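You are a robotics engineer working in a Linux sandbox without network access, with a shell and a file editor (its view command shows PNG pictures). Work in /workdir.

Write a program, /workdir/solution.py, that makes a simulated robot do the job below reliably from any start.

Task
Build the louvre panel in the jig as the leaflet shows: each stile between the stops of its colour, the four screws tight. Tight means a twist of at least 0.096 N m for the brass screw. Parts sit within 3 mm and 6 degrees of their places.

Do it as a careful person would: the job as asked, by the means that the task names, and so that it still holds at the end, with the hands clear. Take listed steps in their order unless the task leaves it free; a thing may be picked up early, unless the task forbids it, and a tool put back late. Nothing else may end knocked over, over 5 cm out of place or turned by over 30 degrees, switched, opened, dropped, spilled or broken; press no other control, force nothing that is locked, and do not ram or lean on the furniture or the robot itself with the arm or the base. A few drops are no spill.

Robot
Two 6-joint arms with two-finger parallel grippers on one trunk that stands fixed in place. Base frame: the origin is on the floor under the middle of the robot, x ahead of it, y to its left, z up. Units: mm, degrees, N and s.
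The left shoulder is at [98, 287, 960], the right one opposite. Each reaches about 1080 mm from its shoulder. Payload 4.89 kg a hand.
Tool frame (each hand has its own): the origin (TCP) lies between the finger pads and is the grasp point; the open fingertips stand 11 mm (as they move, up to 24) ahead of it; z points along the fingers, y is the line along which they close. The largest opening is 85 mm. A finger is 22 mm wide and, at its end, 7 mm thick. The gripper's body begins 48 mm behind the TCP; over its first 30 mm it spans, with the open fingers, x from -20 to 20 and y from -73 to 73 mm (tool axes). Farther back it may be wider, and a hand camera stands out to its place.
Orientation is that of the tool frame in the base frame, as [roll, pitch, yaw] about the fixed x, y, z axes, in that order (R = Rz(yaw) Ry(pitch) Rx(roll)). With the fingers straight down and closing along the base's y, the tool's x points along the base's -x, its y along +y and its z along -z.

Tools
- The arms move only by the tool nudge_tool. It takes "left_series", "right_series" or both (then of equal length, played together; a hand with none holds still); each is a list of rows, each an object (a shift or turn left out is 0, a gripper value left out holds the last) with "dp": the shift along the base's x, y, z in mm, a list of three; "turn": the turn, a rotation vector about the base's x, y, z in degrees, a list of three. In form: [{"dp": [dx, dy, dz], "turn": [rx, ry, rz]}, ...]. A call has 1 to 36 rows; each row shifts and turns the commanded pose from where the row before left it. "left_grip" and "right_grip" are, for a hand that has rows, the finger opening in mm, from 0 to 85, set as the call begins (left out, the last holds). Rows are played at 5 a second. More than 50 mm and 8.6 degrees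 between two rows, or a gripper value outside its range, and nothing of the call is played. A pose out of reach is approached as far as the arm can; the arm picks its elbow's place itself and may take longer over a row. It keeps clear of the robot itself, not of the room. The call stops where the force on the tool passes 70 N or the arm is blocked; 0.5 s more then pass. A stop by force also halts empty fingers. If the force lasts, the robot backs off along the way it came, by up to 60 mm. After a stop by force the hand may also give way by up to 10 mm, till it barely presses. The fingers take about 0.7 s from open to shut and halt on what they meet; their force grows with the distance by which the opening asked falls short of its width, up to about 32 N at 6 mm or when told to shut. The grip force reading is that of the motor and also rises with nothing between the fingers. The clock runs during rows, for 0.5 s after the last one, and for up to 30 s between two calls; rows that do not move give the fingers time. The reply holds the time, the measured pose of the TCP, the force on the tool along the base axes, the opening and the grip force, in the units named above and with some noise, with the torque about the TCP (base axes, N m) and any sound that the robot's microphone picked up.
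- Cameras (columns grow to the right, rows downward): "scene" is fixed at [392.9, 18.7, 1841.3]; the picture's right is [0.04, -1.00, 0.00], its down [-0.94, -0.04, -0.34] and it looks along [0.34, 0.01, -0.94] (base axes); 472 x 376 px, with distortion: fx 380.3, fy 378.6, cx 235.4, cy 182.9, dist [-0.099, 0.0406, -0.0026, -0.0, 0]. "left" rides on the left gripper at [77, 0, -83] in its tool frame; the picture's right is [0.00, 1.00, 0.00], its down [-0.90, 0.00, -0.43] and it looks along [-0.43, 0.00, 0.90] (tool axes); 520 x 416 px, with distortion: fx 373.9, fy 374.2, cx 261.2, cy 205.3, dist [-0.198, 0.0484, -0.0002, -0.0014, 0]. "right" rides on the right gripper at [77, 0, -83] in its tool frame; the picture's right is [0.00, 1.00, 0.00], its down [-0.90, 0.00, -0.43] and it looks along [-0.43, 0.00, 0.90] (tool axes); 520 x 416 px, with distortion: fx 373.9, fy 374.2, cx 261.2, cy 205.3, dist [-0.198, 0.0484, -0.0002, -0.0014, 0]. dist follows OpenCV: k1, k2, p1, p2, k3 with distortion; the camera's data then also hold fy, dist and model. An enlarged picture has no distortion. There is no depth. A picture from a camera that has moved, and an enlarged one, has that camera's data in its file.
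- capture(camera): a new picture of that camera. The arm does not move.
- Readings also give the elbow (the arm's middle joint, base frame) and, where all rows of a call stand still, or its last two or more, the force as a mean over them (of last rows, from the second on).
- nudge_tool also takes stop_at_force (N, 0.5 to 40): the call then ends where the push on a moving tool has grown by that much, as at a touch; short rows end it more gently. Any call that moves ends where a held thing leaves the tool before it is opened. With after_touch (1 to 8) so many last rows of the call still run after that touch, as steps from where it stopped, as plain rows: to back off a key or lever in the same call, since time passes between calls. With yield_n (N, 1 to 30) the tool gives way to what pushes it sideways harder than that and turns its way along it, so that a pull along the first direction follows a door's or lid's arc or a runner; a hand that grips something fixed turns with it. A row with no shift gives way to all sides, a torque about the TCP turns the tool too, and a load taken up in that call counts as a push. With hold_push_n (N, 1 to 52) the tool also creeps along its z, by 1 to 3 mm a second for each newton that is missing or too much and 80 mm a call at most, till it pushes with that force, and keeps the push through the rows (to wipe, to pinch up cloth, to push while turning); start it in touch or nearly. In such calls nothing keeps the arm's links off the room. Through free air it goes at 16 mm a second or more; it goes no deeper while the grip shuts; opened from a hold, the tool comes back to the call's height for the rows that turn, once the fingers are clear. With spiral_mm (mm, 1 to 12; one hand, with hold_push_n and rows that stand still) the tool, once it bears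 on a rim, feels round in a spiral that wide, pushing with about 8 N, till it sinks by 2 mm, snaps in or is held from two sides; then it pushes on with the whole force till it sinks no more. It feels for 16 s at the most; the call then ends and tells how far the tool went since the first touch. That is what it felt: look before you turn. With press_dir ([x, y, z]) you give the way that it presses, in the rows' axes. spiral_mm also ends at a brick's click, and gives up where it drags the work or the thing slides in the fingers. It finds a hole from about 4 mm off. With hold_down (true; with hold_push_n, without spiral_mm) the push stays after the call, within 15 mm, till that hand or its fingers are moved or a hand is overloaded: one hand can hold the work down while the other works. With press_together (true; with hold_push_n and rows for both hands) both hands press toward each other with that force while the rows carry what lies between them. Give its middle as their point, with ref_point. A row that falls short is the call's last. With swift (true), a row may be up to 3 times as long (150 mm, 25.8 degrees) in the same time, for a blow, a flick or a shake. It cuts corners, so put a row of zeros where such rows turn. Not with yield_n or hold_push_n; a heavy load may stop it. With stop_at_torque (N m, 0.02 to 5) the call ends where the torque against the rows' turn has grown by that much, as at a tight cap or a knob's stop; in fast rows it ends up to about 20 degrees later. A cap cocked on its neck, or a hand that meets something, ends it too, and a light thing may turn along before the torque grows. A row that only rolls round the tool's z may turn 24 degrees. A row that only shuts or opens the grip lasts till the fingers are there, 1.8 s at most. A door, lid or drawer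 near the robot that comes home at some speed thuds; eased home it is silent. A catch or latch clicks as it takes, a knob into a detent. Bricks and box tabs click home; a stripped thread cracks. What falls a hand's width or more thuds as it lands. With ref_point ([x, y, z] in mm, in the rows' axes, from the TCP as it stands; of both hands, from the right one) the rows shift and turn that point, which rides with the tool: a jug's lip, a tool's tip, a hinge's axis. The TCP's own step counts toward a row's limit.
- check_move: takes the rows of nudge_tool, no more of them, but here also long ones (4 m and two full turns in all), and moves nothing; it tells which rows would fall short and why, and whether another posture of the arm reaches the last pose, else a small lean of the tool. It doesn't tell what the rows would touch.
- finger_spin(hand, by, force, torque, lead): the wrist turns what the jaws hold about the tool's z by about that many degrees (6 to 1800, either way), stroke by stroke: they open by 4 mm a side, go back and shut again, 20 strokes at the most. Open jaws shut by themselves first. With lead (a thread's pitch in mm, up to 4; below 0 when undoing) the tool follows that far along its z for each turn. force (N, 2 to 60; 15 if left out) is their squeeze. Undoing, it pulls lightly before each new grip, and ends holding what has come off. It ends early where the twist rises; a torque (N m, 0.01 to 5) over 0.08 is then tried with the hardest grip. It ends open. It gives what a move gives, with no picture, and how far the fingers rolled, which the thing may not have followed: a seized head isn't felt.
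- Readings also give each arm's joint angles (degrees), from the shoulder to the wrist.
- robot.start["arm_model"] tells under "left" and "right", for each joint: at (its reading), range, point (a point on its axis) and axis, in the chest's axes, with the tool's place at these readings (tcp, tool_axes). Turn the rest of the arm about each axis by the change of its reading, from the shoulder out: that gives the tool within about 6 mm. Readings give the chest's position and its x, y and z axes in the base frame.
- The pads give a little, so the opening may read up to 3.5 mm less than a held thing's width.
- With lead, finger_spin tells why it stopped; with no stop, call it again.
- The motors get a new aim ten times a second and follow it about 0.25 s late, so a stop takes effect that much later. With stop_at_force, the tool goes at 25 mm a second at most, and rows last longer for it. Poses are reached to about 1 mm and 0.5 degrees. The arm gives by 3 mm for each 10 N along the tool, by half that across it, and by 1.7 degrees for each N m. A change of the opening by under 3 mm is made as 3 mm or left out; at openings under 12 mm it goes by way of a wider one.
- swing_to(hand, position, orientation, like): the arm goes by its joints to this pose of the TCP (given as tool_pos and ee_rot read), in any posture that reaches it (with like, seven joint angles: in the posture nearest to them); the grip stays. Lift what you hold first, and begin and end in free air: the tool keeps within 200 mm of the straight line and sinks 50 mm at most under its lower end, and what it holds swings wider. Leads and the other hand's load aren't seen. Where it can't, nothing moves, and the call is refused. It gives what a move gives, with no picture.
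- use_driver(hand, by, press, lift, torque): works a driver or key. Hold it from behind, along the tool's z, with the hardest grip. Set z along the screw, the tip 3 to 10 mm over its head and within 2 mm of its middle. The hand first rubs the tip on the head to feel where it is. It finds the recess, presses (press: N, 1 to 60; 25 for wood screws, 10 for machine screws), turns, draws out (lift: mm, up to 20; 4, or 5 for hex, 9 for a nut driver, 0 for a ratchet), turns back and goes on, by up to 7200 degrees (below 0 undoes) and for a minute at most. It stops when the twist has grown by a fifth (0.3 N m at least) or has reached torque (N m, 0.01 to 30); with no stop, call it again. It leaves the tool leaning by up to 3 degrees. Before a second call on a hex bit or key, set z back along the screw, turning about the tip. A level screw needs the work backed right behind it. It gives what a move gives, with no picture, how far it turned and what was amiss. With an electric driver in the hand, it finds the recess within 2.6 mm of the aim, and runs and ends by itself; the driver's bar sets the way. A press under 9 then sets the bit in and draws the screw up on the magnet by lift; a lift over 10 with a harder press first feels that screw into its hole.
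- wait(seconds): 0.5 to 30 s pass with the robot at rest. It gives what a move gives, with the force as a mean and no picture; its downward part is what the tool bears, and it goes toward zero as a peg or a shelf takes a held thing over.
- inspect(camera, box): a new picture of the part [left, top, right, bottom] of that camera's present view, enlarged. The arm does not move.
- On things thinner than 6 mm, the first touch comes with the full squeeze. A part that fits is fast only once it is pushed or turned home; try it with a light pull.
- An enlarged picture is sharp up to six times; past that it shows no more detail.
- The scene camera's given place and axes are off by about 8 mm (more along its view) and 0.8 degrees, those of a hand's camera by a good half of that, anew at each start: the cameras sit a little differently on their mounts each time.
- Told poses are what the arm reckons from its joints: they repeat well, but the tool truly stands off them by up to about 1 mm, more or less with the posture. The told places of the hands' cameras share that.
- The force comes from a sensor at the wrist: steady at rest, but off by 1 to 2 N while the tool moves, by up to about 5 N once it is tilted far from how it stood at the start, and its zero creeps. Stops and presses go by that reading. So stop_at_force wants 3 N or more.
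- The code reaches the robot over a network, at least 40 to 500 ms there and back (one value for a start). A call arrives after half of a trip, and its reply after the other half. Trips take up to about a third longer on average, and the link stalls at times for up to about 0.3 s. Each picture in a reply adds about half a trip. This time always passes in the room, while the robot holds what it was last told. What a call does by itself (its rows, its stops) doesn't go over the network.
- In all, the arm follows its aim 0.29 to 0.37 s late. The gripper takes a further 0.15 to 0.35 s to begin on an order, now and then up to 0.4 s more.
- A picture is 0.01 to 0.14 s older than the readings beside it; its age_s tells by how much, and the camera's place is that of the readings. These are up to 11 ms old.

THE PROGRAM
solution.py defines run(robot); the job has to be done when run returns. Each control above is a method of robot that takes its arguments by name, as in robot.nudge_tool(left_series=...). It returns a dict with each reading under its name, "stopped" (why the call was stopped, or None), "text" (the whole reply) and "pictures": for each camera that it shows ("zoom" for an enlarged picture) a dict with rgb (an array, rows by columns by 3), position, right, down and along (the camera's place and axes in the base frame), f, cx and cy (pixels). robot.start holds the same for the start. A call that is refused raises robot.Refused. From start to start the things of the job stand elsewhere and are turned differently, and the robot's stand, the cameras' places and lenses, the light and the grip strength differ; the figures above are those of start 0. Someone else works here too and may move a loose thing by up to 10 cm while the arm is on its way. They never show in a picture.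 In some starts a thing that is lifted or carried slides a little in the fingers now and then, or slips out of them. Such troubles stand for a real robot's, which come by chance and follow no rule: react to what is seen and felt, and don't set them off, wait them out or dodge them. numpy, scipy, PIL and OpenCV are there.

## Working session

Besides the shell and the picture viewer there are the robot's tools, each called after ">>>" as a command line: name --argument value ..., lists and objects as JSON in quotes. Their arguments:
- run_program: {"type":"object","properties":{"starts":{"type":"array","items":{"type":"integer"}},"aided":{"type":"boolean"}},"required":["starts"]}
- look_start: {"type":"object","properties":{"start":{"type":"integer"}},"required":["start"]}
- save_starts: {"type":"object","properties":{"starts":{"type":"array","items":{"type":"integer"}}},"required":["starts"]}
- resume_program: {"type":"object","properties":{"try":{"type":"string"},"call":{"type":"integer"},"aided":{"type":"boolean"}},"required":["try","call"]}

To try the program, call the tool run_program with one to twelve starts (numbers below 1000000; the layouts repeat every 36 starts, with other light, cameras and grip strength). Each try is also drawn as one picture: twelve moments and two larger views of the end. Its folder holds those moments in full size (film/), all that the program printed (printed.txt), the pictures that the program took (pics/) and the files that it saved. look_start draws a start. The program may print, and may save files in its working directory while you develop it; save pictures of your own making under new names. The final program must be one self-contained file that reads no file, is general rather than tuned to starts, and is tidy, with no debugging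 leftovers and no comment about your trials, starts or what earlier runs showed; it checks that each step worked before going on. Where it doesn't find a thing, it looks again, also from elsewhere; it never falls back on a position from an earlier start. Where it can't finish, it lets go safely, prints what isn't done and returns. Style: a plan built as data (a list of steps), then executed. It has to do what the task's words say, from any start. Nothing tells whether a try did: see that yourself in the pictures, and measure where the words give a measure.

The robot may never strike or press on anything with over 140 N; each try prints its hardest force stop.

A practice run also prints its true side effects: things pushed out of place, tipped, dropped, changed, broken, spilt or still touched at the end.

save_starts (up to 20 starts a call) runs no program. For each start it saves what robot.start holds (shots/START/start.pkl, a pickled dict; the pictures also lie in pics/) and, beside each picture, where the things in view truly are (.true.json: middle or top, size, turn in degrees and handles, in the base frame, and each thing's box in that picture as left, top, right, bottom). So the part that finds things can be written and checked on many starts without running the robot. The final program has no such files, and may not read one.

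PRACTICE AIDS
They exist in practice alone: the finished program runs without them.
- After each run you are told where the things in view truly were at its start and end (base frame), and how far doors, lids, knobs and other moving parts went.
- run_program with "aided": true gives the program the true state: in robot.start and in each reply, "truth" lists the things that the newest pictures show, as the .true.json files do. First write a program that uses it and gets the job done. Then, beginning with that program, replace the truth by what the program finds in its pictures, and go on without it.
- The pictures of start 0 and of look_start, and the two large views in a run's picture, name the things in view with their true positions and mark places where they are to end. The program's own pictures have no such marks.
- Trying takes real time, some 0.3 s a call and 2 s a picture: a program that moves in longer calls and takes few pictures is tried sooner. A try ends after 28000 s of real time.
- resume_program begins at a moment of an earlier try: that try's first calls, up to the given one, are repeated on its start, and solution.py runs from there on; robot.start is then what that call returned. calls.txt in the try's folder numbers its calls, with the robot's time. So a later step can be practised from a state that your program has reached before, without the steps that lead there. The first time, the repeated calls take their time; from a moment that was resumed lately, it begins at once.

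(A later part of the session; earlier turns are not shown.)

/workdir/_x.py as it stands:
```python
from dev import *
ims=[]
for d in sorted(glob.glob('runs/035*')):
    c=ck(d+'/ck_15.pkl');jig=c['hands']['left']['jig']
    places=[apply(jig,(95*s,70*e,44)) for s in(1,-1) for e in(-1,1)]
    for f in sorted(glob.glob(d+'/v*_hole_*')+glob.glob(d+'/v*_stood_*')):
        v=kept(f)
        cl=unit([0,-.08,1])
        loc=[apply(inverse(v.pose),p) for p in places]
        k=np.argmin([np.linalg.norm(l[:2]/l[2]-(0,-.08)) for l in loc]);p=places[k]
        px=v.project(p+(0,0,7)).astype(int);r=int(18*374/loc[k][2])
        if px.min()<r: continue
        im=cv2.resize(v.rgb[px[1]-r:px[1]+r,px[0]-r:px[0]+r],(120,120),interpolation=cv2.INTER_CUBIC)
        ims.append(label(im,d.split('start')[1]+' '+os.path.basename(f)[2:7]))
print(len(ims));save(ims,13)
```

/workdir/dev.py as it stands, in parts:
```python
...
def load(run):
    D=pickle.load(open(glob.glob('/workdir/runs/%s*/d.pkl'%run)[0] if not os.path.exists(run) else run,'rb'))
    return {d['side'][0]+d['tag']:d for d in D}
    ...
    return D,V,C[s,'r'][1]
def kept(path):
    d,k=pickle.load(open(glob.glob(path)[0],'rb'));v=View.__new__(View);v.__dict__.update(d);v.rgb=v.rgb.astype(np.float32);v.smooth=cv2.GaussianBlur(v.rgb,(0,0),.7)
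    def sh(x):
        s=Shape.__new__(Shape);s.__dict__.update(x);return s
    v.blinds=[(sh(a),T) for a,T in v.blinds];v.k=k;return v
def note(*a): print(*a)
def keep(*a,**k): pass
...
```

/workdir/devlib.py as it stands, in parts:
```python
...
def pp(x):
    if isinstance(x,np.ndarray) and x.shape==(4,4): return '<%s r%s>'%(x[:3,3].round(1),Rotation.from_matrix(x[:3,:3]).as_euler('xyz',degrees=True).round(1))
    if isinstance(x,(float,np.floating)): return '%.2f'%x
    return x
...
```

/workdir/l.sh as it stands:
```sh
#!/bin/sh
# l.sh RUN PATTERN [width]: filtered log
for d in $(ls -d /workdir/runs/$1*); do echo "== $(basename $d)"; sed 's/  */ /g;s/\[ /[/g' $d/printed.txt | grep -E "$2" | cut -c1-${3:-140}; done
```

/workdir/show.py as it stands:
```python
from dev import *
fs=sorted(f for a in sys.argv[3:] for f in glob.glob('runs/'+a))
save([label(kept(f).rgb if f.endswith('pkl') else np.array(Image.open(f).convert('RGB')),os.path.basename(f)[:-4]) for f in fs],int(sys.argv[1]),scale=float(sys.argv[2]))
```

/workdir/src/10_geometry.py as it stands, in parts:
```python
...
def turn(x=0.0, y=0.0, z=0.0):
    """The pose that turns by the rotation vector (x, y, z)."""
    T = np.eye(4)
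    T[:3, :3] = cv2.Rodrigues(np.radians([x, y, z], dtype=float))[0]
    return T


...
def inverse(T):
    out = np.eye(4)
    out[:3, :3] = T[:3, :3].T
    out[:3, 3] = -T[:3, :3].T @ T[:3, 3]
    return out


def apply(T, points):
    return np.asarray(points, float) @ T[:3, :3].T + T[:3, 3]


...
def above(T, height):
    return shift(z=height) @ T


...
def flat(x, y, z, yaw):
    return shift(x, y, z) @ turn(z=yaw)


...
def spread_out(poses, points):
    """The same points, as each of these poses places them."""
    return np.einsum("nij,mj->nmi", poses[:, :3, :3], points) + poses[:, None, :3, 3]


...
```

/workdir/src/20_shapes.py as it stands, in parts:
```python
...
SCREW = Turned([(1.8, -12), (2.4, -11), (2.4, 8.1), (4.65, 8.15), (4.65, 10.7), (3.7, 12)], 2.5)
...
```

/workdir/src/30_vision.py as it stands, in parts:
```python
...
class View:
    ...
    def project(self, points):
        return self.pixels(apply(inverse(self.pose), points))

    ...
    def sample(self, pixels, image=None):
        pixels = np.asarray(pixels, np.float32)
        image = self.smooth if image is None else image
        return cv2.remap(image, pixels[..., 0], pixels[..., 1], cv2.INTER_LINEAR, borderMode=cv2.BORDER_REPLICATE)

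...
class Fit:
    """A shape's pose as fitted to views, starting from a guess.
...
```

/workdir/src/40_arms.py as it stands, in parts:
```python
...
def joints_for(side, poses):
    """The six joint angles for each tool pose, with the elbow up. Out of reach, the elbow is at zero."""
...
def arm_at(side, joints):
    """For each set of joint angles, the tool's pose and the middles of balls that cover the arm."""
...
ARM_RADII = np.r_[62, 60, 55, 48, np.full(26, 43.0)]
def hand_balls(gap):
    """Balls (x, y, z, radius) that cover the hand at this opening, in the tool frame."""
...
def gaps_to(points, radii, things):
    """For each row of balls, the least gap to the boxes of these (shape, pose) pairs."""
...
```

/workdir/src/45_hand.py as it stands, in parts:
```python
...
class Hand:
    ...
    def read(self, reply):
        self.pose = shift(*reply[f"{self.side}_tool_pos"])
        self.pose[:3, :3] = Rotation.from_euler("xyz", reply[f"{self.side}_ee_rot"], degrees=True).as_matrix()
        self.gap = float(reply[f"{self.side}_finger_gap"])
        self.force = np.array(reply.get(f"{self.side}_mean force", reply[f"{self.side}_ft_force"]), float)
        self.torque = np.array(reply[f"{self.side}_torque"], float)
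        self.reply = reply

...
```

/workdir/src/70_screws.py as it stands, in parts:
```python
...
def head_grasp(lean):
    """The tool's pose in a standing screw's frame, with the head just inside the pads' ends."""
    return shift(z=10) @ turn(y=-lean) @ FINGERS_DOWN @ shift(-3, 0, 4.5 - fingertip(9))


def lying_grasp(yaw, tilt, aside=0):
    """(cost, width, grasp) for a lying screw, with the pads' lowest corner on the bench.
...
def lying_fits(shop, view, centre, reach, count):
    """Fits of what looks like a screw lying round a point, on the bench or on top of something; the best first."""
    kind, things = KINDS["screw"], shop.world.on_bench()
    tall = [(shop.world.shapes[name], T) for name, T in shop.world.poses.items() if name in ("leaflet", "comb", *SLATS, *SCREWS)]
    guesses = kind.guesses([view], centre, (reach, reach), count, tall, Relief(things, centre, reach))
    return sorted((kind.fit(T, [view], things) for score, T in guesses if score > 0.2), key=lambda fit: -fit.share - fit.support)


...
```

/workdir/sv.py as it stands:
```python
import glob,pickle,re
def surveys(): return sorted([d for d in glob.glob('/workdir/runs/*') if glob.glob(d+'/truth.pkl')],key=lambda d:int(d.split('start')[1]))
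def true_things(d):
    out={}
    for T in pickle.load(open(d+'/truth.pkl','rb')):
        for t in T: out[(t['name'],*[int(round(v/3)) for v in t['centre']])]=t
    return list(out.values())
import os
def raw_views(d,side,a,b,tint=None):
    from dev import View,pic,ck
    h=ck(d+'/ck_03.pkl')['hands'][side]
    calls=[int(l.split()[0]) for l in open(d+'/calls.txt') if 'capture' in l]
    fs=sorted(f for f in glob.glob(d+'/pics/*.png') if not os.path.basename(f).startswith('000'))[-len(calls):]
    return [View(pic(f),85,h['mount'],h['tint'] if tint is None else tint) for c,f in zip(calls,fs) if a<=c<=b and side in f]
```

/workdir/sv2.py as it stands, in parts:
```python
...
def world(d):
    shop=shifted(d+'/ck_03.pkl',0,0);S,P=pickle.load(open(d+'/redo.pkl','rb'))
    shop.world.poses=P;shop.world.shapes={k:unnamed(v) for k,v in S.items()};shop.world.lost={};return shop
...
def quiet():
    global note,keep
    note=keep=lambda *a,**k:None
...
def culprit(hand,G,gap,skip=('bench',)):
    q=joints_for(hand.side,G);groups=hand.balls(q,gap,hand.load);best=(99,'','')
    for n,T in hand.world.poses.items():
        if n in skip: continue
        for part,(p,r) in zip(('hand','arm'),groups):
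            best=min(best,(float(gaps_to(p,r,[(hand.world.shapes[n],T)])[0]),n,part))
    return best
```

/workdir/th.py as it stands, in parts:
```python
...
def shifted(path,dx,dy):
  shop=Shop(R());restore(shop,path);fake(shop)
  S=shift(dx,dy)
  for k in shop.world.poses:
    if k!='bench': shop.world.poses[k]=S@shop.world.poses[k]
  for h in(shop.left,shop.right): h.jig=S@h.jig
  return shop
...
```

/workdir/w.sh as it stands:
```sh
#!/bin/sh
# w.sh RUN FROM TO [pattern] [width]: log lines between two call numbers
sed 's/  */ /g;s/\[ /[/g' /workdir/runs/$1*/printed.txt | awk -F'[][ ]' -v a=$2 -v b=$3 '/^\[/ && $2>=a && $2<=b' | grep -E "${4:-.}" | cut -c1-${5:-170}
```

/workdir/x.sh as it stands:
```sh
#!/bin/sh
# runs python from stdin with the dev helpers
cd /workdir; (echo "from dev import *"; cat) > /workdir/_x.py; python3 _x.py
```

View /workdir/pics/s.png

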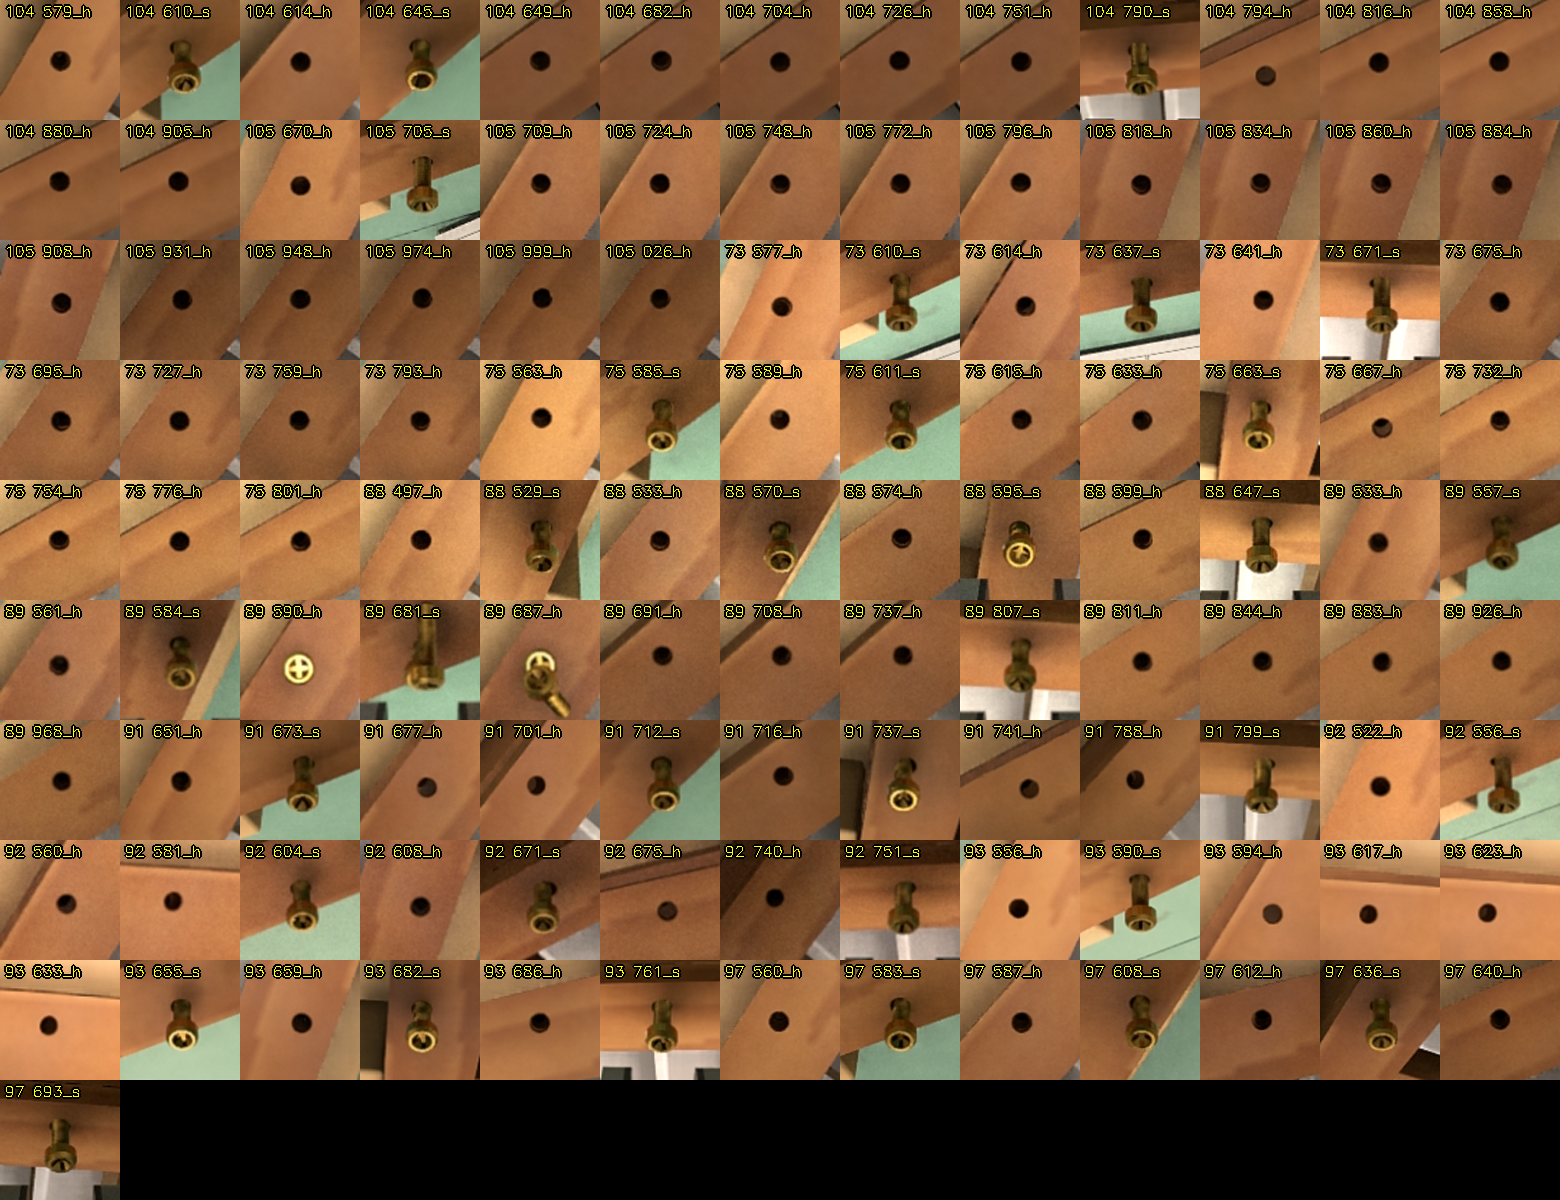

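```bash
cd /workdir && ./x.sh <<'E'
from scipy.ndimage import uniform_filter
for d in sorted(glob.glob('runs/035*')):
    c=ck(d+'/ck_15.pkl');jig=c['hands']['left']['jig']
    places=[apply(jig,(95*s,70*e,44)) for s in(1,-1) for e in(-1,1)]
    out=[];hs=[]
    for f in sorted(glob.glob(d+'/v*_hole_*')+glob.glob(d+'/v*_stood_*')):
        v=kept(f)
        loc=[apply(inverse(v.pose),p) for p in places]
        k=np.argmin([np.linalg.norm(l[:2]/l[2]-(0,-.08)) for l in loc]);p=places[k]
        g=np.arange(-15,15.1,.5);pts=np.dstack([*np.meshgrid(g,g),np.zeros((61,61))])+p
        L=v.sample(v.project(pts)).sum(2)
        ratio=cv2.GaussianBlur(L,(0,0),3)/cv2.medianBlur(np.uint8(L/3),25)/3
        i=np.unravel_index(ratio[12:-12,12:-12].argmin(),(37,37));r=ratio[12:-12,12:-12][i]
        if 'stood' in f or os.path.basename(f)[1:5] in('0590','0687') and '89' in d:
            fit=Fit(SCREW,flat(*p[:2],799,0),[v],(1.5,1.5,1,2,2,0))
            P=apply(fit.pose,[(x,y,10) for x in(-2.5,0,2.5) for y in(-2.5,0,2.5)]+[(0,0,z) for z in(0,2,4,6)])
            col=v.sample(v.project(P)[None])[0]+8
            out.append('%.2f/%.2f(%.2f)'%(np.median(np.log(col[:,0]/col[:,1])),np.median(np.log(col[:,2]/col[:,1])),r))
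        else:
            P=apply(flat(*p[:2],799,0),[(x,y,10) for x in(-2.5,0,2.5) for y in(-2.5,0,2.5)]+[(0,0,z) for z in(0,2,4,6)])
            col=v.sample(v.project(P)[None])[0]+8
            ring=np.median(v.sample(v.project(p+[(6,0,0),(-6,0,0),(0,6,0),(0,-6,0)])[None])[0]+8,0)
            hs.append((r,np.median(np.log(col[:,0]/col[:,1])),np.median(np.log(col[:,2]/col[:,1])),np.log(ring[0]/ring[1]),np.log(ring[2]/ring[1])))
    hs=np.array(hs);print(d[-8:],*out,'| holes',hs.min(0),hs.max(0))
E
```

```text
start104 0.35/-1.03(0.63) 0.33/-1.02(0.56) 0.29/-1.05(0.70) | holes [ 0.22  0.4  -0.48  0.39 -0.49] [ 0.47  0.46 -0.35  0.43 -0.39]
start105 0.33/-0.91(0.57) | holes [ 0.23  0.38 -0.54  0.38 -0.55] [ 0.29  0.52 -0.36  0.46 -0.39]
_start73 0.32/-0.81(0.57) 0.30/-0.89(0.51) 0.30/-0.90(0.39) | holes [ 0.22  0.39 -0.58  0.38 -0.5 ] [ 0.27  0.57 -0.36  0.42 -0.37]
_start75 0.38/-1.06(0.72) 0.34/-0.90(0.62) 0.27/-0.88(0.58) | holes [ 0.23  0.38 -0.52  0.33 -0.53] [ 0.41  0.48 -0.42  0.41 -0.41]
_start88 0.30/-0.84(0.56) 0.30/-1.05(0.63) 0.28/-0.87(0.56) 0.27/-0.89(0.47) | holes [ 0.23  0.39 -0.51  0.36 -0.53] [ 0.26  0.53 -0.39  0.39 -0.38]
_start89 0.32/-1.07(0.75) 0.30/-0.92(0.58) 0.14/-0.50(0.89) 0.31/-0.98(0.68) 0.26/-0.78(0.65) 0.27/-0.91(0.55) | holes [ 0.25  0.39 -0.51  0.39 -0.54] [ 0.3   0.49 -0.37  0.42 -0.37]
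_start91 0.37/-0.93(0.59) 0.32/-1.02(0.62) 0.29/-0.93(0.59) 0.27/-0.86(0.62) | holes [ 0.25  0.4  -0.53  0.4  -0.52] [ 0.41  0.51 -0.42  0.44 -0.39]
_start92 0.38/-0.85(0.59) 0.31/-0.98(0.64) 0.31/-0.89(0.55) 0.32/-0.91(0.67) | holes [ 0.22  0.41 -0.52  0.4  -0.59] [ 0.44  0.55 -0.35  0.47 -0.37]
_start93 0.36/-0.88(0.58) 0.31/-1.01(0.52) 0.27/-0.93(0.61) 0.25/-1.03(0.66) | holes [ 0.24  0.39 -0.47  0.37 -0.47] [ 0.44  0.42 -0.39  0.43 -0.38]
_start97 0.30/-1.12(0.63) 0.32/-0.98(0.64) 0.31/-0.98(0.61) 0.27/-0.86(0.62) | holes [ 0.23  0.44 -0.47  0.39 -0.53] [ 0.26  0.46 -0.35  0.46 -0.41]
```

```bash
cd /workdir && ./w.sh 035_start105 660 760 'lying|grasp|gripped|set down|TROUBLE|DONE|STANDS|refit|standing' 170;  ./w.sh 035_start105 800 900 'grasp|gripped' 170; echo; ./w.sh 035_start73 672 770 'lying|grasp|gripped|set down|TROUBLE|DONE|STANDS|refit|standing' 170; ./l.sh 035 'gripped [89]\.' 100 | head -60
```

```text
[665 1387] refit bead 2 0.93 0.82 <[738.1 -100. 791.6] r[-0.3 -0. -90. ]> [0.16 -0.23 -0.54 0. -0.01 0.06]
[666 1389] DONE 14 lay the near bead tries 0 cpu 82.23
[673 1407] refit screw block 0.98 0.96 <[904. 214.5 740. ] r[-0. -0. 89.7]> [0.19 0.23 0. 0. -0. -0. ]
[673 1407] standing [0.43 1. 1. 0.19]
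[673 1407] grasp screw 1 5.01 9.00 19.00 <[-9.6 0. 27.7] r[180. 37. 180.]>
[676 1412] refit screw 1 1.00 1.00 <[904.9 189. 756. ] r[0. 0. -15.3]> [0.88 -0.37 -0. 0.02 0.04 -0. ]
[680 1420] gripped 8.90 [0.92 -0.61 0.63] [-0.16 -0.24 -0.49 -0.17 0.32 -0.2 ]
[705 1460] STANDS screw 1 0.94 0.91 [0.14 -0.31 0.14] 0.22
[706 1462] DONE 15 stand screw 1 in its hole tries 0 cpu 83.45
[712 1476] refit screw block 0.99 0.97 <[903.9 214.4 740. ] r[-0. -0. 89.8]> [-0.04 -0.02 0. 0. -0. 0.03]
[712 1476] standing [0.26 0.34 1. 0.28]
[712 1476] grasp screw 2 1.94 9.00 19.00 <[-2.6 0. 29.9] r[180. 16. 180.]>
[715 1480] refit screw 2 0.89 0.84 <[904.2 239.4 756. ] r[0. -0. -12.1]> [-0. -0.01 0. 0.02 -0.01 -0. ]
[716 1483] gripped 19.10 [1.4 -0.5 -0.1] [1.87 -0.51 8.17 0.17 -0.44 -0.04]
[718 1486] TROUBLE stand screw 2 in its hole the fingers did not close on the screw 2 None None
[736 1524] refit screw block 0.99 0.97 <[904.1 214.1 740. ] r[-0. 0. 89.7]> [0.68 0.07 0. -0. -0. -0. ]
[736 1524] standing [0.23 0.14 1. 0.26]
[736 1524] grasp screw 2 9.94 9.00 19.00 <[-2.6 0. 29.9] r[180. 16. 180.]>
[739 1528] refit screw 2 0.89 0.74 <[904.3 239.1 756. ] r[0. -0. -12.1]> [0.01 -0.09 0. 0.01 -0.01 -0. ]
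[740 1531] gripped 18.80 [1.5 -0.1 0.6] [2.37 -0.96 9.47 -0.01 -0.91 -0.06]
[742 1534] TROUBLE stand screw 2 in its hole the fingers did not close on the screw 2 None None
[760 1571] refit screw block 0.98 0.95 <[904.2 214.2 740. ] r[-0. 0. 89.7]> [0.61 0.23 0. 0. -0. -0.06]
[760 1571] standing [0.23 0.23 1. 0.38]
[760 1571] grasp screw 2 17.94 9.00 19.00 <[-2.6 0. 29.9] r[180. 16. 180.]>
[808 1664] grasp screw 2 33.94 9.00 19.00 <[-2.6 0. 29.9] r[180. 16. 180.]>
[812 1672] gripped 19.10 [1.3 0. 0.7] [1.81 -0.69 7.67 -0.01 -0.39 0.2 ]
[821 1689] grasp screw 3 0.98 9.00 19.00 <[-2.6 0. 29.9] r[180. 16. 180.]>
[826 1698] gripped 18.50 [1.4 -0.3 0.5] [2.41 -0.21 9.47 -0.17 -0.99 0.2 ]
[846 1737] grasp screw 3 8.98 9.00 19.00 <[-2.6 0. 29.9] r[180. 16. 180.]>
[852 1747] gripped 18.80 [1.6 -0.4 0.4] [2.05 -0.46 7.47 0.18 -0.44 0.06]
[872 1786] grasp screw 3 16.98 9.00 19.00 <[-2.6 0. 29.9] r[180. 16. 180.]>
[876 1793] gripped 19.10 [2.2 0.1 0.4] [2.14 -1.24 9.37 -0.29 -0.96 -0.02]
[896 1832] grasp screw 3 24.98 9.00 19.00 <[-2.6 0. 29.9] r[180. 16. 180.]>
[900 1839] gripped 19.10 [1.5 0.1 0.4] [2.22 -0.23 8.27 -0.12 -0.49 -0.12]

[672 1228] DONE 17 stand screw 3 in its hole tries 0 cpu 42.79
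[681 1243] lying [0.97 949. 80. 743. ]
[681 1243] grasp screw 4 100.00
[681 1243] grasp screw 4 14
[681 1243] grasp screw 4 14.92 24.00 34.00 <[-22.8 -3.9 3.1] r[-98.3 -2.3 -69.5]>
[684 1255] refit screw 4 0.73 0.65 <[949.2 78.2 743.2] r[4. 83. 180.]> [0.39 -1.37 -0.05 -0.09 0. -0.72]
[686 1258] gripped 34.30 [0.9 0.5 0.9] [0.44 0.27 3.69 -0.11 -0.12 -0.15]
[688 1261] TROUBLE stand screw 4 in its hole the fingers did not close on the screw 4 None None
[707 1294] refit screw block 1.00 1.00 <[1024. 184.4 740. ] r[-0. 0. 103.6]> [0.73 0.13 0. -0. -0. -0.04]
[707 1294] standing [0.32 0.36 0.45 0.32]
[713 1303] lying [1. 949. 80. 743.] [0.4 964. 81. 743. ]
[713 1303] grasp screw 4 100.00
[713 1303] grasp screw 4 14
[713 1303] grasp screw 4 24.99 24.00 34.00 <[-22.8 -3.8 3.5] r[-100.1 -6.9 -68.8]>
[716 1315] refit screw 4 0.78 0.70 <[949.2 78.2 743.3] r[4.7 83. 180. ]> [0.05 -1.43 -0.01 -0.08 0. -0.66]
[719 1319] gripped 34.00 [0.2 0. 0.4] [0.25 0.58 4.22 -0.03 0.01 -0.04]
[721 1322] TROUBLE stand screw 4 in its hole the fingers did not close on the screw 4 None None
[739 1350] refit screw block 1.00 1.00 <[1023.9 184.4 740. ] r[-0. 0. 103.6]> [0.69 0.28 0. -0. -0. -0.02]
[739 1350] standing [0.35 0.36 0.43 0.25]
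[745 1361] lying [0.97 949. 80. 743. ] [0.33 965. 81. 743. ]
[745 1361] grasp screw 4 100.00
[745 1361] grasp screw 4 14
[745 1361] grasp screw 4 32.78 24.00 34.00 <[-22.8 -3.8 3.5] r[-100.1 -6.9 -68.8]>
[748 1372] refit screw 4 0.73 0.68 <[949.1 78.3 743.3] r[4.2 83. 180. ]> [-0.09 -1.5 0.01 -0.05 0. -0.37]
[751 1376] gripped 34.30 [0.7 1. 1.8] [-0.11 0.58 4.03 0.2 0.14 -0.05]
[753 1379] TROUBLE stand screw 4 in its hole the fingers did not close on the screw 4 None None
== 035_start104
[588 1178] gripped 9.20 [-1.15 -0.46 0.71] [-0.04 0.66 -0.54 0.27 -0.18 -0.29]
[622 1236] gripped 8.80 [-1.07 -0.39 1.09] [0.34 -0.46 -0.34 0.29 -0.06 0.23]
[665 1304] gripped 8.80 [-0.46 -0.1 0.92] [0.36 0.13 0.11 -0.04 0.16 -0.18]
[777 1526] gripped 8.80 [-0.93 -1.26 0.16] [1.29 -0.12 -0.13 0.25 0.17 0.01]
== 035_start105
[680 1420] gripped 8.90 [0.92 -0.61 0.63] [-0.16 -0.24 -0.49 -0.17 0.32 -0.2 ]
== 035_start73
[587 1086] gripped 8.90 [0.79 1.02 -0.76] [0.24 0.25 -0.69 0.13 0.28 -0.2 ]
[624 1142] gripped 8.90 [0.82 2.25 0.23] [0.13 0.14 -0.61 0.18 -0.04 -0.15]
[658 1203] gripped 9.20 [-0.79 1.66 -0.16] [-0.04 0.42 0.2 -0.11 -0.04 -0.35]
== 035_start75
[571 1126] gripped 8.80 [0.34 -1.63 -0.87] [-0.32 -0.39 -0.23 0.22 0.15 -0.31]
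[599 1175] gripped 8.80 [0.34 -1.72 -1.02] [0.22 0.03 -0.53 -0.17 0.13 0.06]
[651 1260] gripped 8.80 [0.75 -1.93 -1.02] [0.35 -0.9 2.86 -0.29 -0.48 -0.24]
[715 1396] gripped 8.80 [0.55 -1.26 -0.38] [0.04 0.11 -0.6 0.14 -0.2 -0.04]
== 035_start88
[506 996] gripped 8.80 [-0.95 -0.2 2.08] [-0.49 -0.43 0.27 -0.2 0.02 0.06]
[544 1058] gripped 8.80 [-1.18 0.42 1.88] [-0.42 0.3 -0.5 -0.13 0.37 -0.1 ]
[582 1112] gripped 8.80 [-0.68 -0.07 1.5 ] [-0.3 0.28 -0.28 -0.22 0.07 -0.21]
[615 1170] gripped 9.20 [-0.79 0.07 2.07] [0.29 0.26 0.51 0. 0.01 -0.15]
[634 1205] gripped 8.80 [-1.89 0.72 -0.47] [-0.15 0.76 0.78 0.13 -0.09 -0.11]
== 035_start89
[543 944] gripped 8.70 [1.6 -0.09 0.33] [-0.36 0.11 -0.25 0.14 -0.25 0.02]
[571 985] gripped 8.70 [1.14 -0.1 0.42] [-0.31 0.22 -0.5 -0.15 -0.15 -0.15]
[633 1099] gripped 8.70 [0.78 -0.9 -0.55] [-0.14 -0.46 -1.2 -0.02 -0.31 -0.31]
[767 1307] gripped 8.70 [0.6 0.07 0.46] [0.65 -0.08 -0.99 -0.06 -0.04 -0.01]
[786 1348] gripped 8.70 [0.39 -0.71 -1.18] [0.31 0.6 -1.09 -0.01 -0. -0.16]
== 035_start91
[661 1425] gripped 8.80 [-0.68 0.87 -0.84] [-0.5 -0.43 0.25 -0.26 0.28 0.12]
[696 1502] gripped 8.80 [-0.62 0.57 -0.46] [0.21 0.36 -0.83 -0.06 -0.18 -0.01]
[724 1558] gripped 8.80 [-0.48 0.97 -0.66] [0.02 -0.45 -0.23 -0.05 -0.18 -0. ]
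[783 1689] gripped 8.80 [-0.32 1.45 -1.56] [-0.1 0.37 -0.98 0.03 0.02 0.25]
== 035_start92
[531 1111] gripped 8.80 [-1.15 -0.49 1.71] [-1.02 0.01 0.11 -0.14 0.13 0.08]
[576 1202] gripped 8.80 [-0.33 -0.31 0.94] [0.62 0.56 -0.94 0.09 0.17 -0.06]
[618 1278] gripped 8.80 [0.05 -0.34 0.43] [0.03 -0.08 0.56 0.12 0.04 0.07]
[701 1433] gripped 8.80 [-0.18 -0.79 2.43] [0.1 -0.41 -0.17 -0.26 -0.01 0.24]
[718 1480] gripped 8.80 [0.47 -0.43 0.37] [0.09 0.22 -0.24 0.24 -0.24 -0.02]
[735 1519] gripped 8.80 [0.29 -0.95 0.04] [0.4 -0.34 -0.47 -0.01 0.01 0.1 ]
== 035_start93
[564 1102] gripped 8.70 [-0.67 0.94 -0.02] [-0.28 0.1 -0.78 0.26 0.31 -0.02]
[612 1188] gripped 8.70 [-0.11 0.4 -0.04] [0.62 -0.32 -0.83 -0.23 -0.02 0.16]
[669 1302] gripped 8.70 [0.33 0.65 0.34] [0.17 -0.9 -0.43 -0.09 0.05 -0.17]
[705 1362] gripped 8.70 [1.61 -0.17 -0.35] [-0.32 -0.06 -0.5 -0.11 -0.2 0.11]
[723 1399] gripped 8.70 [1.06 0.58 -0.63] [-0.02 -0.44 -0.13 0.01 -0.22 -0.07]
[743 1446] gripped 8.70 [3.68 -2.23 0.73] [-0.68 0.28 -0.06 -0.08 -0.14 0.15]
== 035_start97
[571 1024] gripped 8.80 [-0.75 0.84 -0.9 ] [0.61 -0.22 0.46 -0.05 0.18 0.17]
[596 1062] gripped 8.80 [-0.57 0.21 -0.74] [0.46 0.28 -0.64 -0.1 0.28 0.28]
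[623 1099] gripped 8.80 [-0.15 0.43 -0.31] [-0.78 0.21 -0.76 0.01 0.37 0.14]
[660 1160] gripped 9.20 [-0.28 -0.04 -0.4 ] [0.03 -0.05 0.5 0.18 0.28 0.15]
[679 1202] gripped 8.80 [0.07 0.19 -1.36] [0.15 0.64 0.33 0.3 0.26 -0.24]
```

```bash
cd /workdir && cat z.sh sv2.py th.py | cut -c1-220
```

```text
#!/bin/sh
# python from stdin with sv2.py (replay/check/world/pmap over the survey runs)
cd /workdir; (echo "exec(open('/workdir/sv2.py').read())"; cat) > /workdir/_z.py; OMP_NUM_THREADS=1 OPENBLAS_NUM_THREADS=1 python3 _z.py
exec(open('/workdir/th.py').read().split('import copy')[0])
import json
from PIL import Image
from sv import surveys,true_things
def pic(path):
    j=json.load(open(path[:-4]+'.json'));j['rgb']=np.array(Image.open(path).convert('RGB'));return j
def replay(d,quiet=True):
    "redo the survey's vision on its saved pictures; returns the shop and the views by call number"
    global note,keep
    keep=lambda *a,**k:None
    if quiet: note=lambda *a:None
    shop=shifted(d+'/ck_01.pkl',0,0)
    calls=[int(l.split()[0]) for l in open(d+'/calls.txt') if 'capture' in l]
    fs=sorted(f for f in glob.glob(d+'/pics/*.png') if not os.path.basename(f).startswith('000'))[-len(calls):]
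    V={}
    for h,first in((shop.right,len(calls)-21),(shop.left,len(calls)-16)):
        h.tint=tint_from(View(pic(fs[first]),85,h.mount,np.ones(3)),h.jig)
        V.update({k-len(calls)+22:View(pic(f),85,h.mount,h.tint) for k,f in enumerate(fs) if h.side in f})
    queue=[V[k] for k in range(13,19)]
    for h in(shop.left,shop.right): h.look_at=lambda *a,**k:queue.pop(0)
    shop.survey_supplies();shop.survey_woodwork()
    for h in(shop.left,shop.right): del h.look_at
    return shop,V
NEED=WOODWORK+SLATS+['comb','screw block','driver','tool block']
def check(d):
    shop,V=replay(d);P=shop.world.poses;tt=true_things(d);bad=[]
    pickle.dump(({k:named(v) for k,v in shop.world.shapes.items()},P),open(d+'/redo.pkl','wb'))
    for k in NEED:
        if k not in P: bad.append(k);continue
        key={'driver':'electric cross screwdriver','comb':'slat comb','slat':'louvre slat'}.get(k.split()[0],k)
        ts=[t for t in tt if t['name']==key]
        if len(ts)>=(6 if 'louvre' in key else 1):
            t=min(ts,key=lambda t:np.hypot(*(P[k][:2,3]-t['centre'][:2])));e=np.hypot(*(P[k][:2,3]-t['centre'][:2]));a=(yaw_of(P[k])-t['yaw']+90)%180-90
            if e>4 or(abs(a)>3 and 'louvre' not in key): bad.append((k,round(e),round(a)))
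    return d[-2:],bad
def world(d):
    shop=shifted(d+'/ck_03.pkl',0,0);S,P=pickle.load(open(d+'/redo.pkl','rb'))
    shop.world.poses=P;shop.world.shapes={k:unnamed(v) for k,v in S.items()};shop.world.lost={};return shop
def pmap(f,items):
    import multiprocessing as mp
    with mp.get_context('fork').Pool(min(8,os.cpu_count())) as p: return p.map(f,items,1)
def built(d):
    "fake shop with the panel built"
    shop=world(d);W=shop.world;j=shop.right.jig
    for n in SLATS: W.drop(n)
    for n,s,T in(('red stile',STILE['red'],flat(-90,0,18,-90)),('blue stile',STILE['blue'],flat(90,0,18,90)),('rail 1',RAIL,flat(0,120,18,0)),('rail 2',RAIL,flat(0,-120,18,0)),('bead 1',BEAD,flat(90,0,40,90)),('bead 2',B
    for n,y in zip(SLATS,range(80,-81,-32)): W.put(n,SLAT,j@shift(0,y,19)@turn(x=45))
    shop.seated=set(WOODWORK+SLATS);shop.park(shop.right);shop.park(shop.left)
    return shop
def quiet():
    global note,keep
    note=keep=lambda *a,**k:None
def by(n): return [d for d in surveys() if d.endswith('start%d'%n)][0]
def culprit(hand,G,gap,skip=('bench',)):
    q=joints_for(hand.side,G);groups=hand.balls(q,gap,hand.load);best=(99,'','')
    for n,T in hand.world.poses.items():
        if n in skip: continue
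        for part,(p,r) in zip(('hand','arm'),groups):
            best=min(best,(float(gaps_to(p,r,[(hand.world.shapes[n],T)])[0]),n,part))
    return best
import glob,pickle
for f in sorted(glob.glob('/workdir/src/*.py')): exec(compile(open(f).read(),f,'exec'))
exec(open('/workdir/devlib.py').read())
class R:
    start={f'{s}_{k}':v for s in('left','right') for k,v in dict(tool_pos=[500,0,1000],ee_rot=[180,0,180],finger_gap=85,ft_force=[0,0,0],torque=[0,0,0]).items()}
def fake(shop):
    for r in(shop.left,shop.right):
        def play(poses,grip=None,r=r,**k):
            r.aim=r.pose=poses[-1]
            if grip is not None: r.gap=grip
            return False
        r.play=play;r.look=lambda r=r:print('   look',r.side,pp(r.pose),joints_for(r.side,r.pose)[0].round())
def shifted(path,dx,dy):
  shop=Shop(R());restore(shop,path);fake(shop)
  S=shift(dx,dy)
  for k in shop.world.poses:
    if k!='bench': shop.world.poses[k]=S@shop.world.poses[k]
  for h in(shop.left,shop.right): h.jig=S@h.jig
  return shop
import copy
for dx,dy in((0,0),(50,-150),(50,0),(0,-150)):
  shop=shifted('/workdir/runs/025_start0/ck_19.pkl',dx,dy);L=shop.left;r=shop.right;print('==',dx,dy)
  options = [(abs(lean - 46) / 4, 42.0, turn(z=flip) @ shift(z=-24) @ turn(y=-lean) @ FINGERS_DOWN) for flip in (0, 180) for lean in (42, 46, 50, 54)]
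  T=shop.world.poses['driver'];L.look_at(apply(T, (0, 0, -30)), 200, heading("left", T[:3, 3]), 35)
  w,o,g=choose_grasp(L,'driver',options,[above(seat, 2) for seat in driver_seats(shop, SCREWS[0])],50.)
  L.travel(above(T@g,50),o);L.load=DRIVER,inverse(g);L.held='driver';L.gap=42;shop.world.drop('driver');L.line(above(L.aim,36))
  for name in SCREWS:
   try:
    shop.park(r)
    way=best_seat(L,[above(seat,2) for seat in driver_seats(shop,name)],20.)
    L.travel(above(driver_seats(shop,name)[way],16)@inverse(L.load[1]))
    [r.look_at(apply(shop.world.poses[name], (0, 0, 22)), 200, yaw, 50, (0, -15, 15)) for yaw in (25, 95)]
    L.line(above(L.aim,-28));print('   room',r.room([r.pose]))
    hold_bead(shop,name);r.line(above(r.aim,24));shop.park(r);L.line(above(L.aim,32))
   except Trouble as t: print(t)
  guess=flat(*T[:2,3],810,0);L.look_at(guess[:3, 3], 230, heading("left", guess[:3, 3]), 45);L.travel(above(T@g,85))
```

```bash
cd /workdir && ./z.sh <<'E'
quiet()
for run,c,T,g in(('035_start105',16,flat(904.2,239.4,756,-12.1),turn()@head_grasp(16)),('035_start75',17,None,None),('035_start104',17,None,None)):
    shop=shifted('runs/%s/ck_%02d.pkl'%(run,c),0,0);h=shop.left
    print(run,{k:pp(shop.world.poses[k]) for k in('driver','hand driver','tool block','comb','screw block') if k in shop.world.poses}, 'tools' in shop.world.poses)
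    if T is not None:
        for dz in(0,8,30): G=above(T@g,dz);print(dz,joints_for('left',G)[0],culprit(h,G,19.),pp(G))
E
grep -h "" runs/035_start105/printed.txt | tail -5 | cut -c1-200; ls runs/035_start105/film
```

```text
035_start105 {'driver': '<[839.3 430.7 966.1] r[ 0.4 -0.  19.4]>', 'hand driver': '<[759.9 404.8 740. ] r[ 0.  -0.  19.2]>', 'tool block': '<[799.6 418.6 740. ] r[ 0.  -0.  19.2]>', 'comb': '<[763.5 190.5 740. ] r[ 0.  -0.  91.9]>', 'screw block': '<[904.  214.5 740. ] r[ 0.   0.  89.7]>'} False
0 [  2.35  56.08  65.58 137.44  87.32  -9.38] (5.433366775512695, 'screw block', 'hand') <[901.7 239.9 785.9] r[180.   16.  167.9]>
8 [  2.35  55.46  65.47 136.71  87.32  -9.38] (13.433368682861328, 'screw block', 'hand') <[901.7 239.9 793.9] r[180.   16.  167.9]>
30 [  2.35  53.83  65.05 134.66  87.32  -9.38] (35.43336868286133, 'screw block', 'hand') <[901.7 239.9 815.9] r[180.   16.  167.9]>
035_start75 {'driver': '<[794.5 489.5 966.4] r[  -0.5    0.1 -179.7]>', 'hand driver': '<[710.6 491.4 740. ] r[ 0.  -0.  -0.1]>', 'tool block': '<[752.6 491.3 740. ] r[ 0.  -0.  -0.1]>', 'comb': '<[737.7 301.2 740. ] r[-0.  -0.  90.1]>', 'screw block': '<[873.2 300.9 740. ] r[ 0.  0. 90.]>'} False
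035_start104 {'driver': '<[783.7 543.8 966. ] r[  -0.4    0.  -171.5]>', 'hand driver': '<[700.3 532.7 740. ] r[-0.  -0.   8.4]>', 'tool block': '<[741.9 538.9 740. ] r[-0.  -0.   8.4]>', 'comb': '<[719.1 362.9 740. ] r[-0.   0.  98.6]>', 'screw block': '<[1001.6  275.3  740. ] r[ 0.   0.  51.1]>'} False
  File "solution.py", line 2076, in driver_seats
    head = apply(shop.world.poses[name], (0, 0, 12))
                 ~~~~~~~~~~~~~~~~^^^^^^
KeyError: 'screw 2'
                                                                                                                                                                                                        
00_0s.png
01_49s.png
02_98s.png
03_214s.png
04_334s.png
05_512s.png
06_706s.png
07_871s.png
08_1076s.png
09_1480s.png
10_1831s.png
11_2184s.png
```

```bash
cd /workdir && python3 show.py 3 1 '035_start105/v0715*' '035_start105/v0712*' '035_start73/v0684*' '035_start73/v0681*' '035_start104/v0675*' '035_start75/v0621*'
```

```text
(no output)
```

View /workdir/pics/s.png

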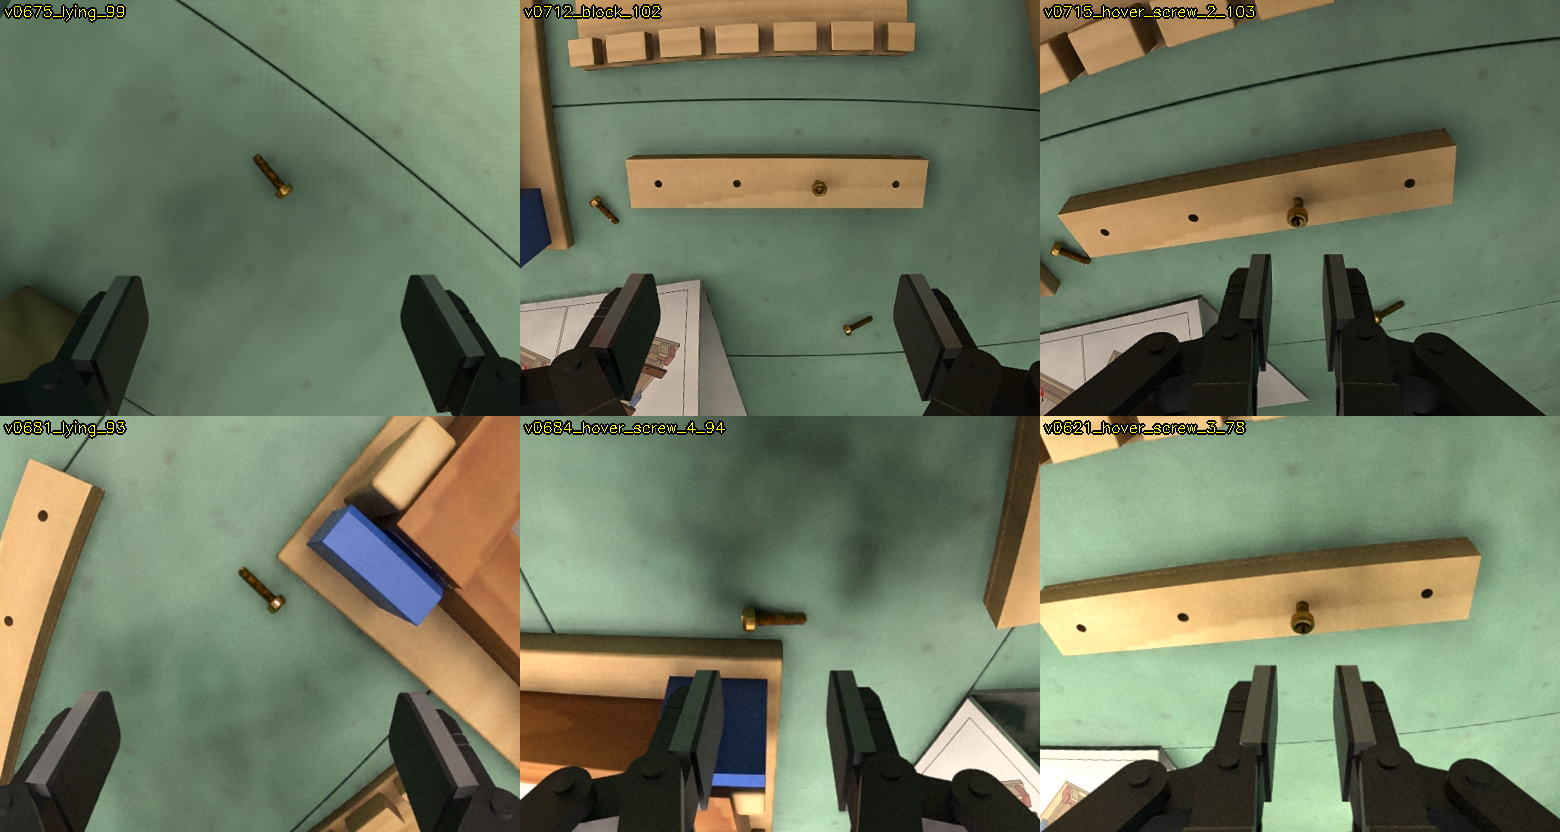

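```bash
cd /workdir && grep -n "ARM_RADII =\|links = " src_ctx5/40_arms.py; ./z.sh <<'E'
quiet()
def rep(h,G,tag):
    q=joints_for('left',G);P,arm=arm_at('left',q);out=[]
    for n in('driver','hand driver','wall','leaflet'):
        th=[(h.world.shapes[n],h.world.poses[n])]
        g=[gaps_to(arm[:,k:k+1],ARM_RADII[k:k+1],th)[0] for k in range(30)];k=int(np.argmin(g))
        hb=hand_balls(19.);gh=gaps_to(spread_out(P,hb[:,:3]),hb[:,3],th)[0]
        if g[k]<60 or gh<60: out.append('%s: ball %d gap %.0f at %s hand %.0f'%(n,k,g[k],arm[0,k].round(),gh))
    print(tag,q[0].round(),*out)
def kp(p):
    return pickle.load(open(glob.glob(p)[0],'rb'))[1]
shop=shifted('runs/035_start105/ck_16.pkl',0,0);rep(shop.left,above(flat(904.2,239.4,756,-12.1)@head_grasp(16),8.5),'105 stop')
T=kp('runs/035_start105/v0676_hover*')['T'];rep(shop.left,T@head_grasp(37),'105 ok')
shop=shifted('runs/035_start75/ck_17.pkl',0,0);T=kp('runs/035_start75/v0621_hover*')['T'];rep(shop.left,above(T@head_grasp(16),3),'75 stop')
for run,v,c,xy in(('104','v0675_lying',17,(960,511)),('75','v0725_lying',18,(959,461))):
    exec(open('dev.py').read().split('def kept')[1].join(['def kept','']).split('def note')[0])
    shop=shifted('runs/035_start%s/ck_%d.pkl'%(run,c),0,0);view=kept('runs/035_start%s/%s*'%(run,v))
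    T=lying_fits(shop,view,np.r_[xy,743.],36,3)[0].pose;G=T@lying_grasp(0,-60)[2]
    rep(shop.left,G,run+' grasp');rep(shop.left,above(G,30),run+' hover');print(pp(G),pp(shop.world.poses['driver']))
E
./w.sh 035_start89 688 735 '' 150
```

```text
59:    links = [(elbow, knuckle, 11), (knuckle + m * 16 * across, corner, 5), (corner - 20 * axis, wrist, 4)]
63:ARM_RADII = np.r_[np.linspace(62, 50, 11), np.full(9, 50.0)]
105 stop [  2.  55.  65. 137.  87.  -9.] driver: ball 17 gap 40 at [ 746.  405. 1000.] hand 99 hand driver: ball 17 gap 20 at [ 746.  405. 1000.] hand 99
105 ok [  5.  56.  80. 172.  84.  -9.] hand driver: ball 17 gap 17 at [686. 383. 918.] hand 99
75 stop [ -4.  51.  76. 143.  87. -10.] driver: ball 17 gap 37 at [699. 475. 995.] hand 75 hand driver: ball 17 gap 15 at [699. 475. 995.] hand 99
104 grasp [   0.   78.   44.  145.  147. -118.] driver: ball 17 gap 38 at [809. 432. 843.] hand 97
104 hover [   0.   75.   45.  144.  147. -118.] driver: ball 17 gap 40 at [809. 432. 873.] hand 96
<[953.3 487.3 761.6] r[-179.9  -60.    75.2]> <[783.7 543.8 966. ] r[  -0.4    0.  -171.5]>
75 grasp [   3.   78.   44.  143.  148. -114.] driver: ball 17 gap 25 at [809. 389. 847.] hand 86
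75 hover [   3.   75.   45.  141.  148. -114.] driver: ball 17 gap 27 at [809. 389. 877.] hand 84
<[951.8 438.  761.7] r[179.7 -60.   74.1]> <[794.3 489.4 966.5] r[  -0.5    0.  -180. ]>
[688 1175] DONE 16 stand screw 2 in its hole tries 2 cpu 40.57
[691 1182] hole 1.00 [0.18 0.42 -0. ]
[694 1186] refit screw block 0.99 0.97 <[923.7 220.7 740. ] r[-0. 0. 96.3]> [-0.04 0.24 0. 0. -0. -0.02]
[694 1186] standing [0.27 0.5 0.42 0.28]
[697 1189] loose [0.88 0.56 926. 391. 743. ] [0. 0. 783. 52. 755.] [0. 0. 840. 52. 755.] [0. 0. 800. 52. 755.] [0. 0. 818. 52. 755.]
[698 1195] TROUBLE stand screw 3 in its hole the left hand was held up on its way None None
[702 1204] TROUBLE stand screw 3 in its hole the left hand was held up on its way None None
[708 1211] hole 1.00 [0.02 0.26 -0. ]
[717 1222] found driver <[775.8 447.6 966.4] r[-1.2 0.8 -89.3]>
[717 1222] tool block 0.31 <[779.8 492.6 740. ] r[-0. -0. -78.5]>
[717 1222] found comb <[741.3 238.7 740. ] r[-0. -0. 91.7]>
[717 1222] found screw block <[923.7 220.4 740. ] r[-0. 0. 96.3]>
[720 1232] refit screw block 0.99 0.99 <[923.8 220.6 740. ] r[-0. 0. 96.3]> [0.15 0.19 0. -0. -0. 0. ]
[720 1232] standing [0.32 0.43 0.38 0.22]
[723 1235] loose
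[726 1239] loose [1. 1. 926. 391. 743.] [0. 0. 830. 444. 743.]
[727 1245] TROUBLE stand screw 3 in its hole the left hand was held up on its way None None
[731 1253] TROUBLE stand screw 3 in its hole the left hand was held up on its way None None
```

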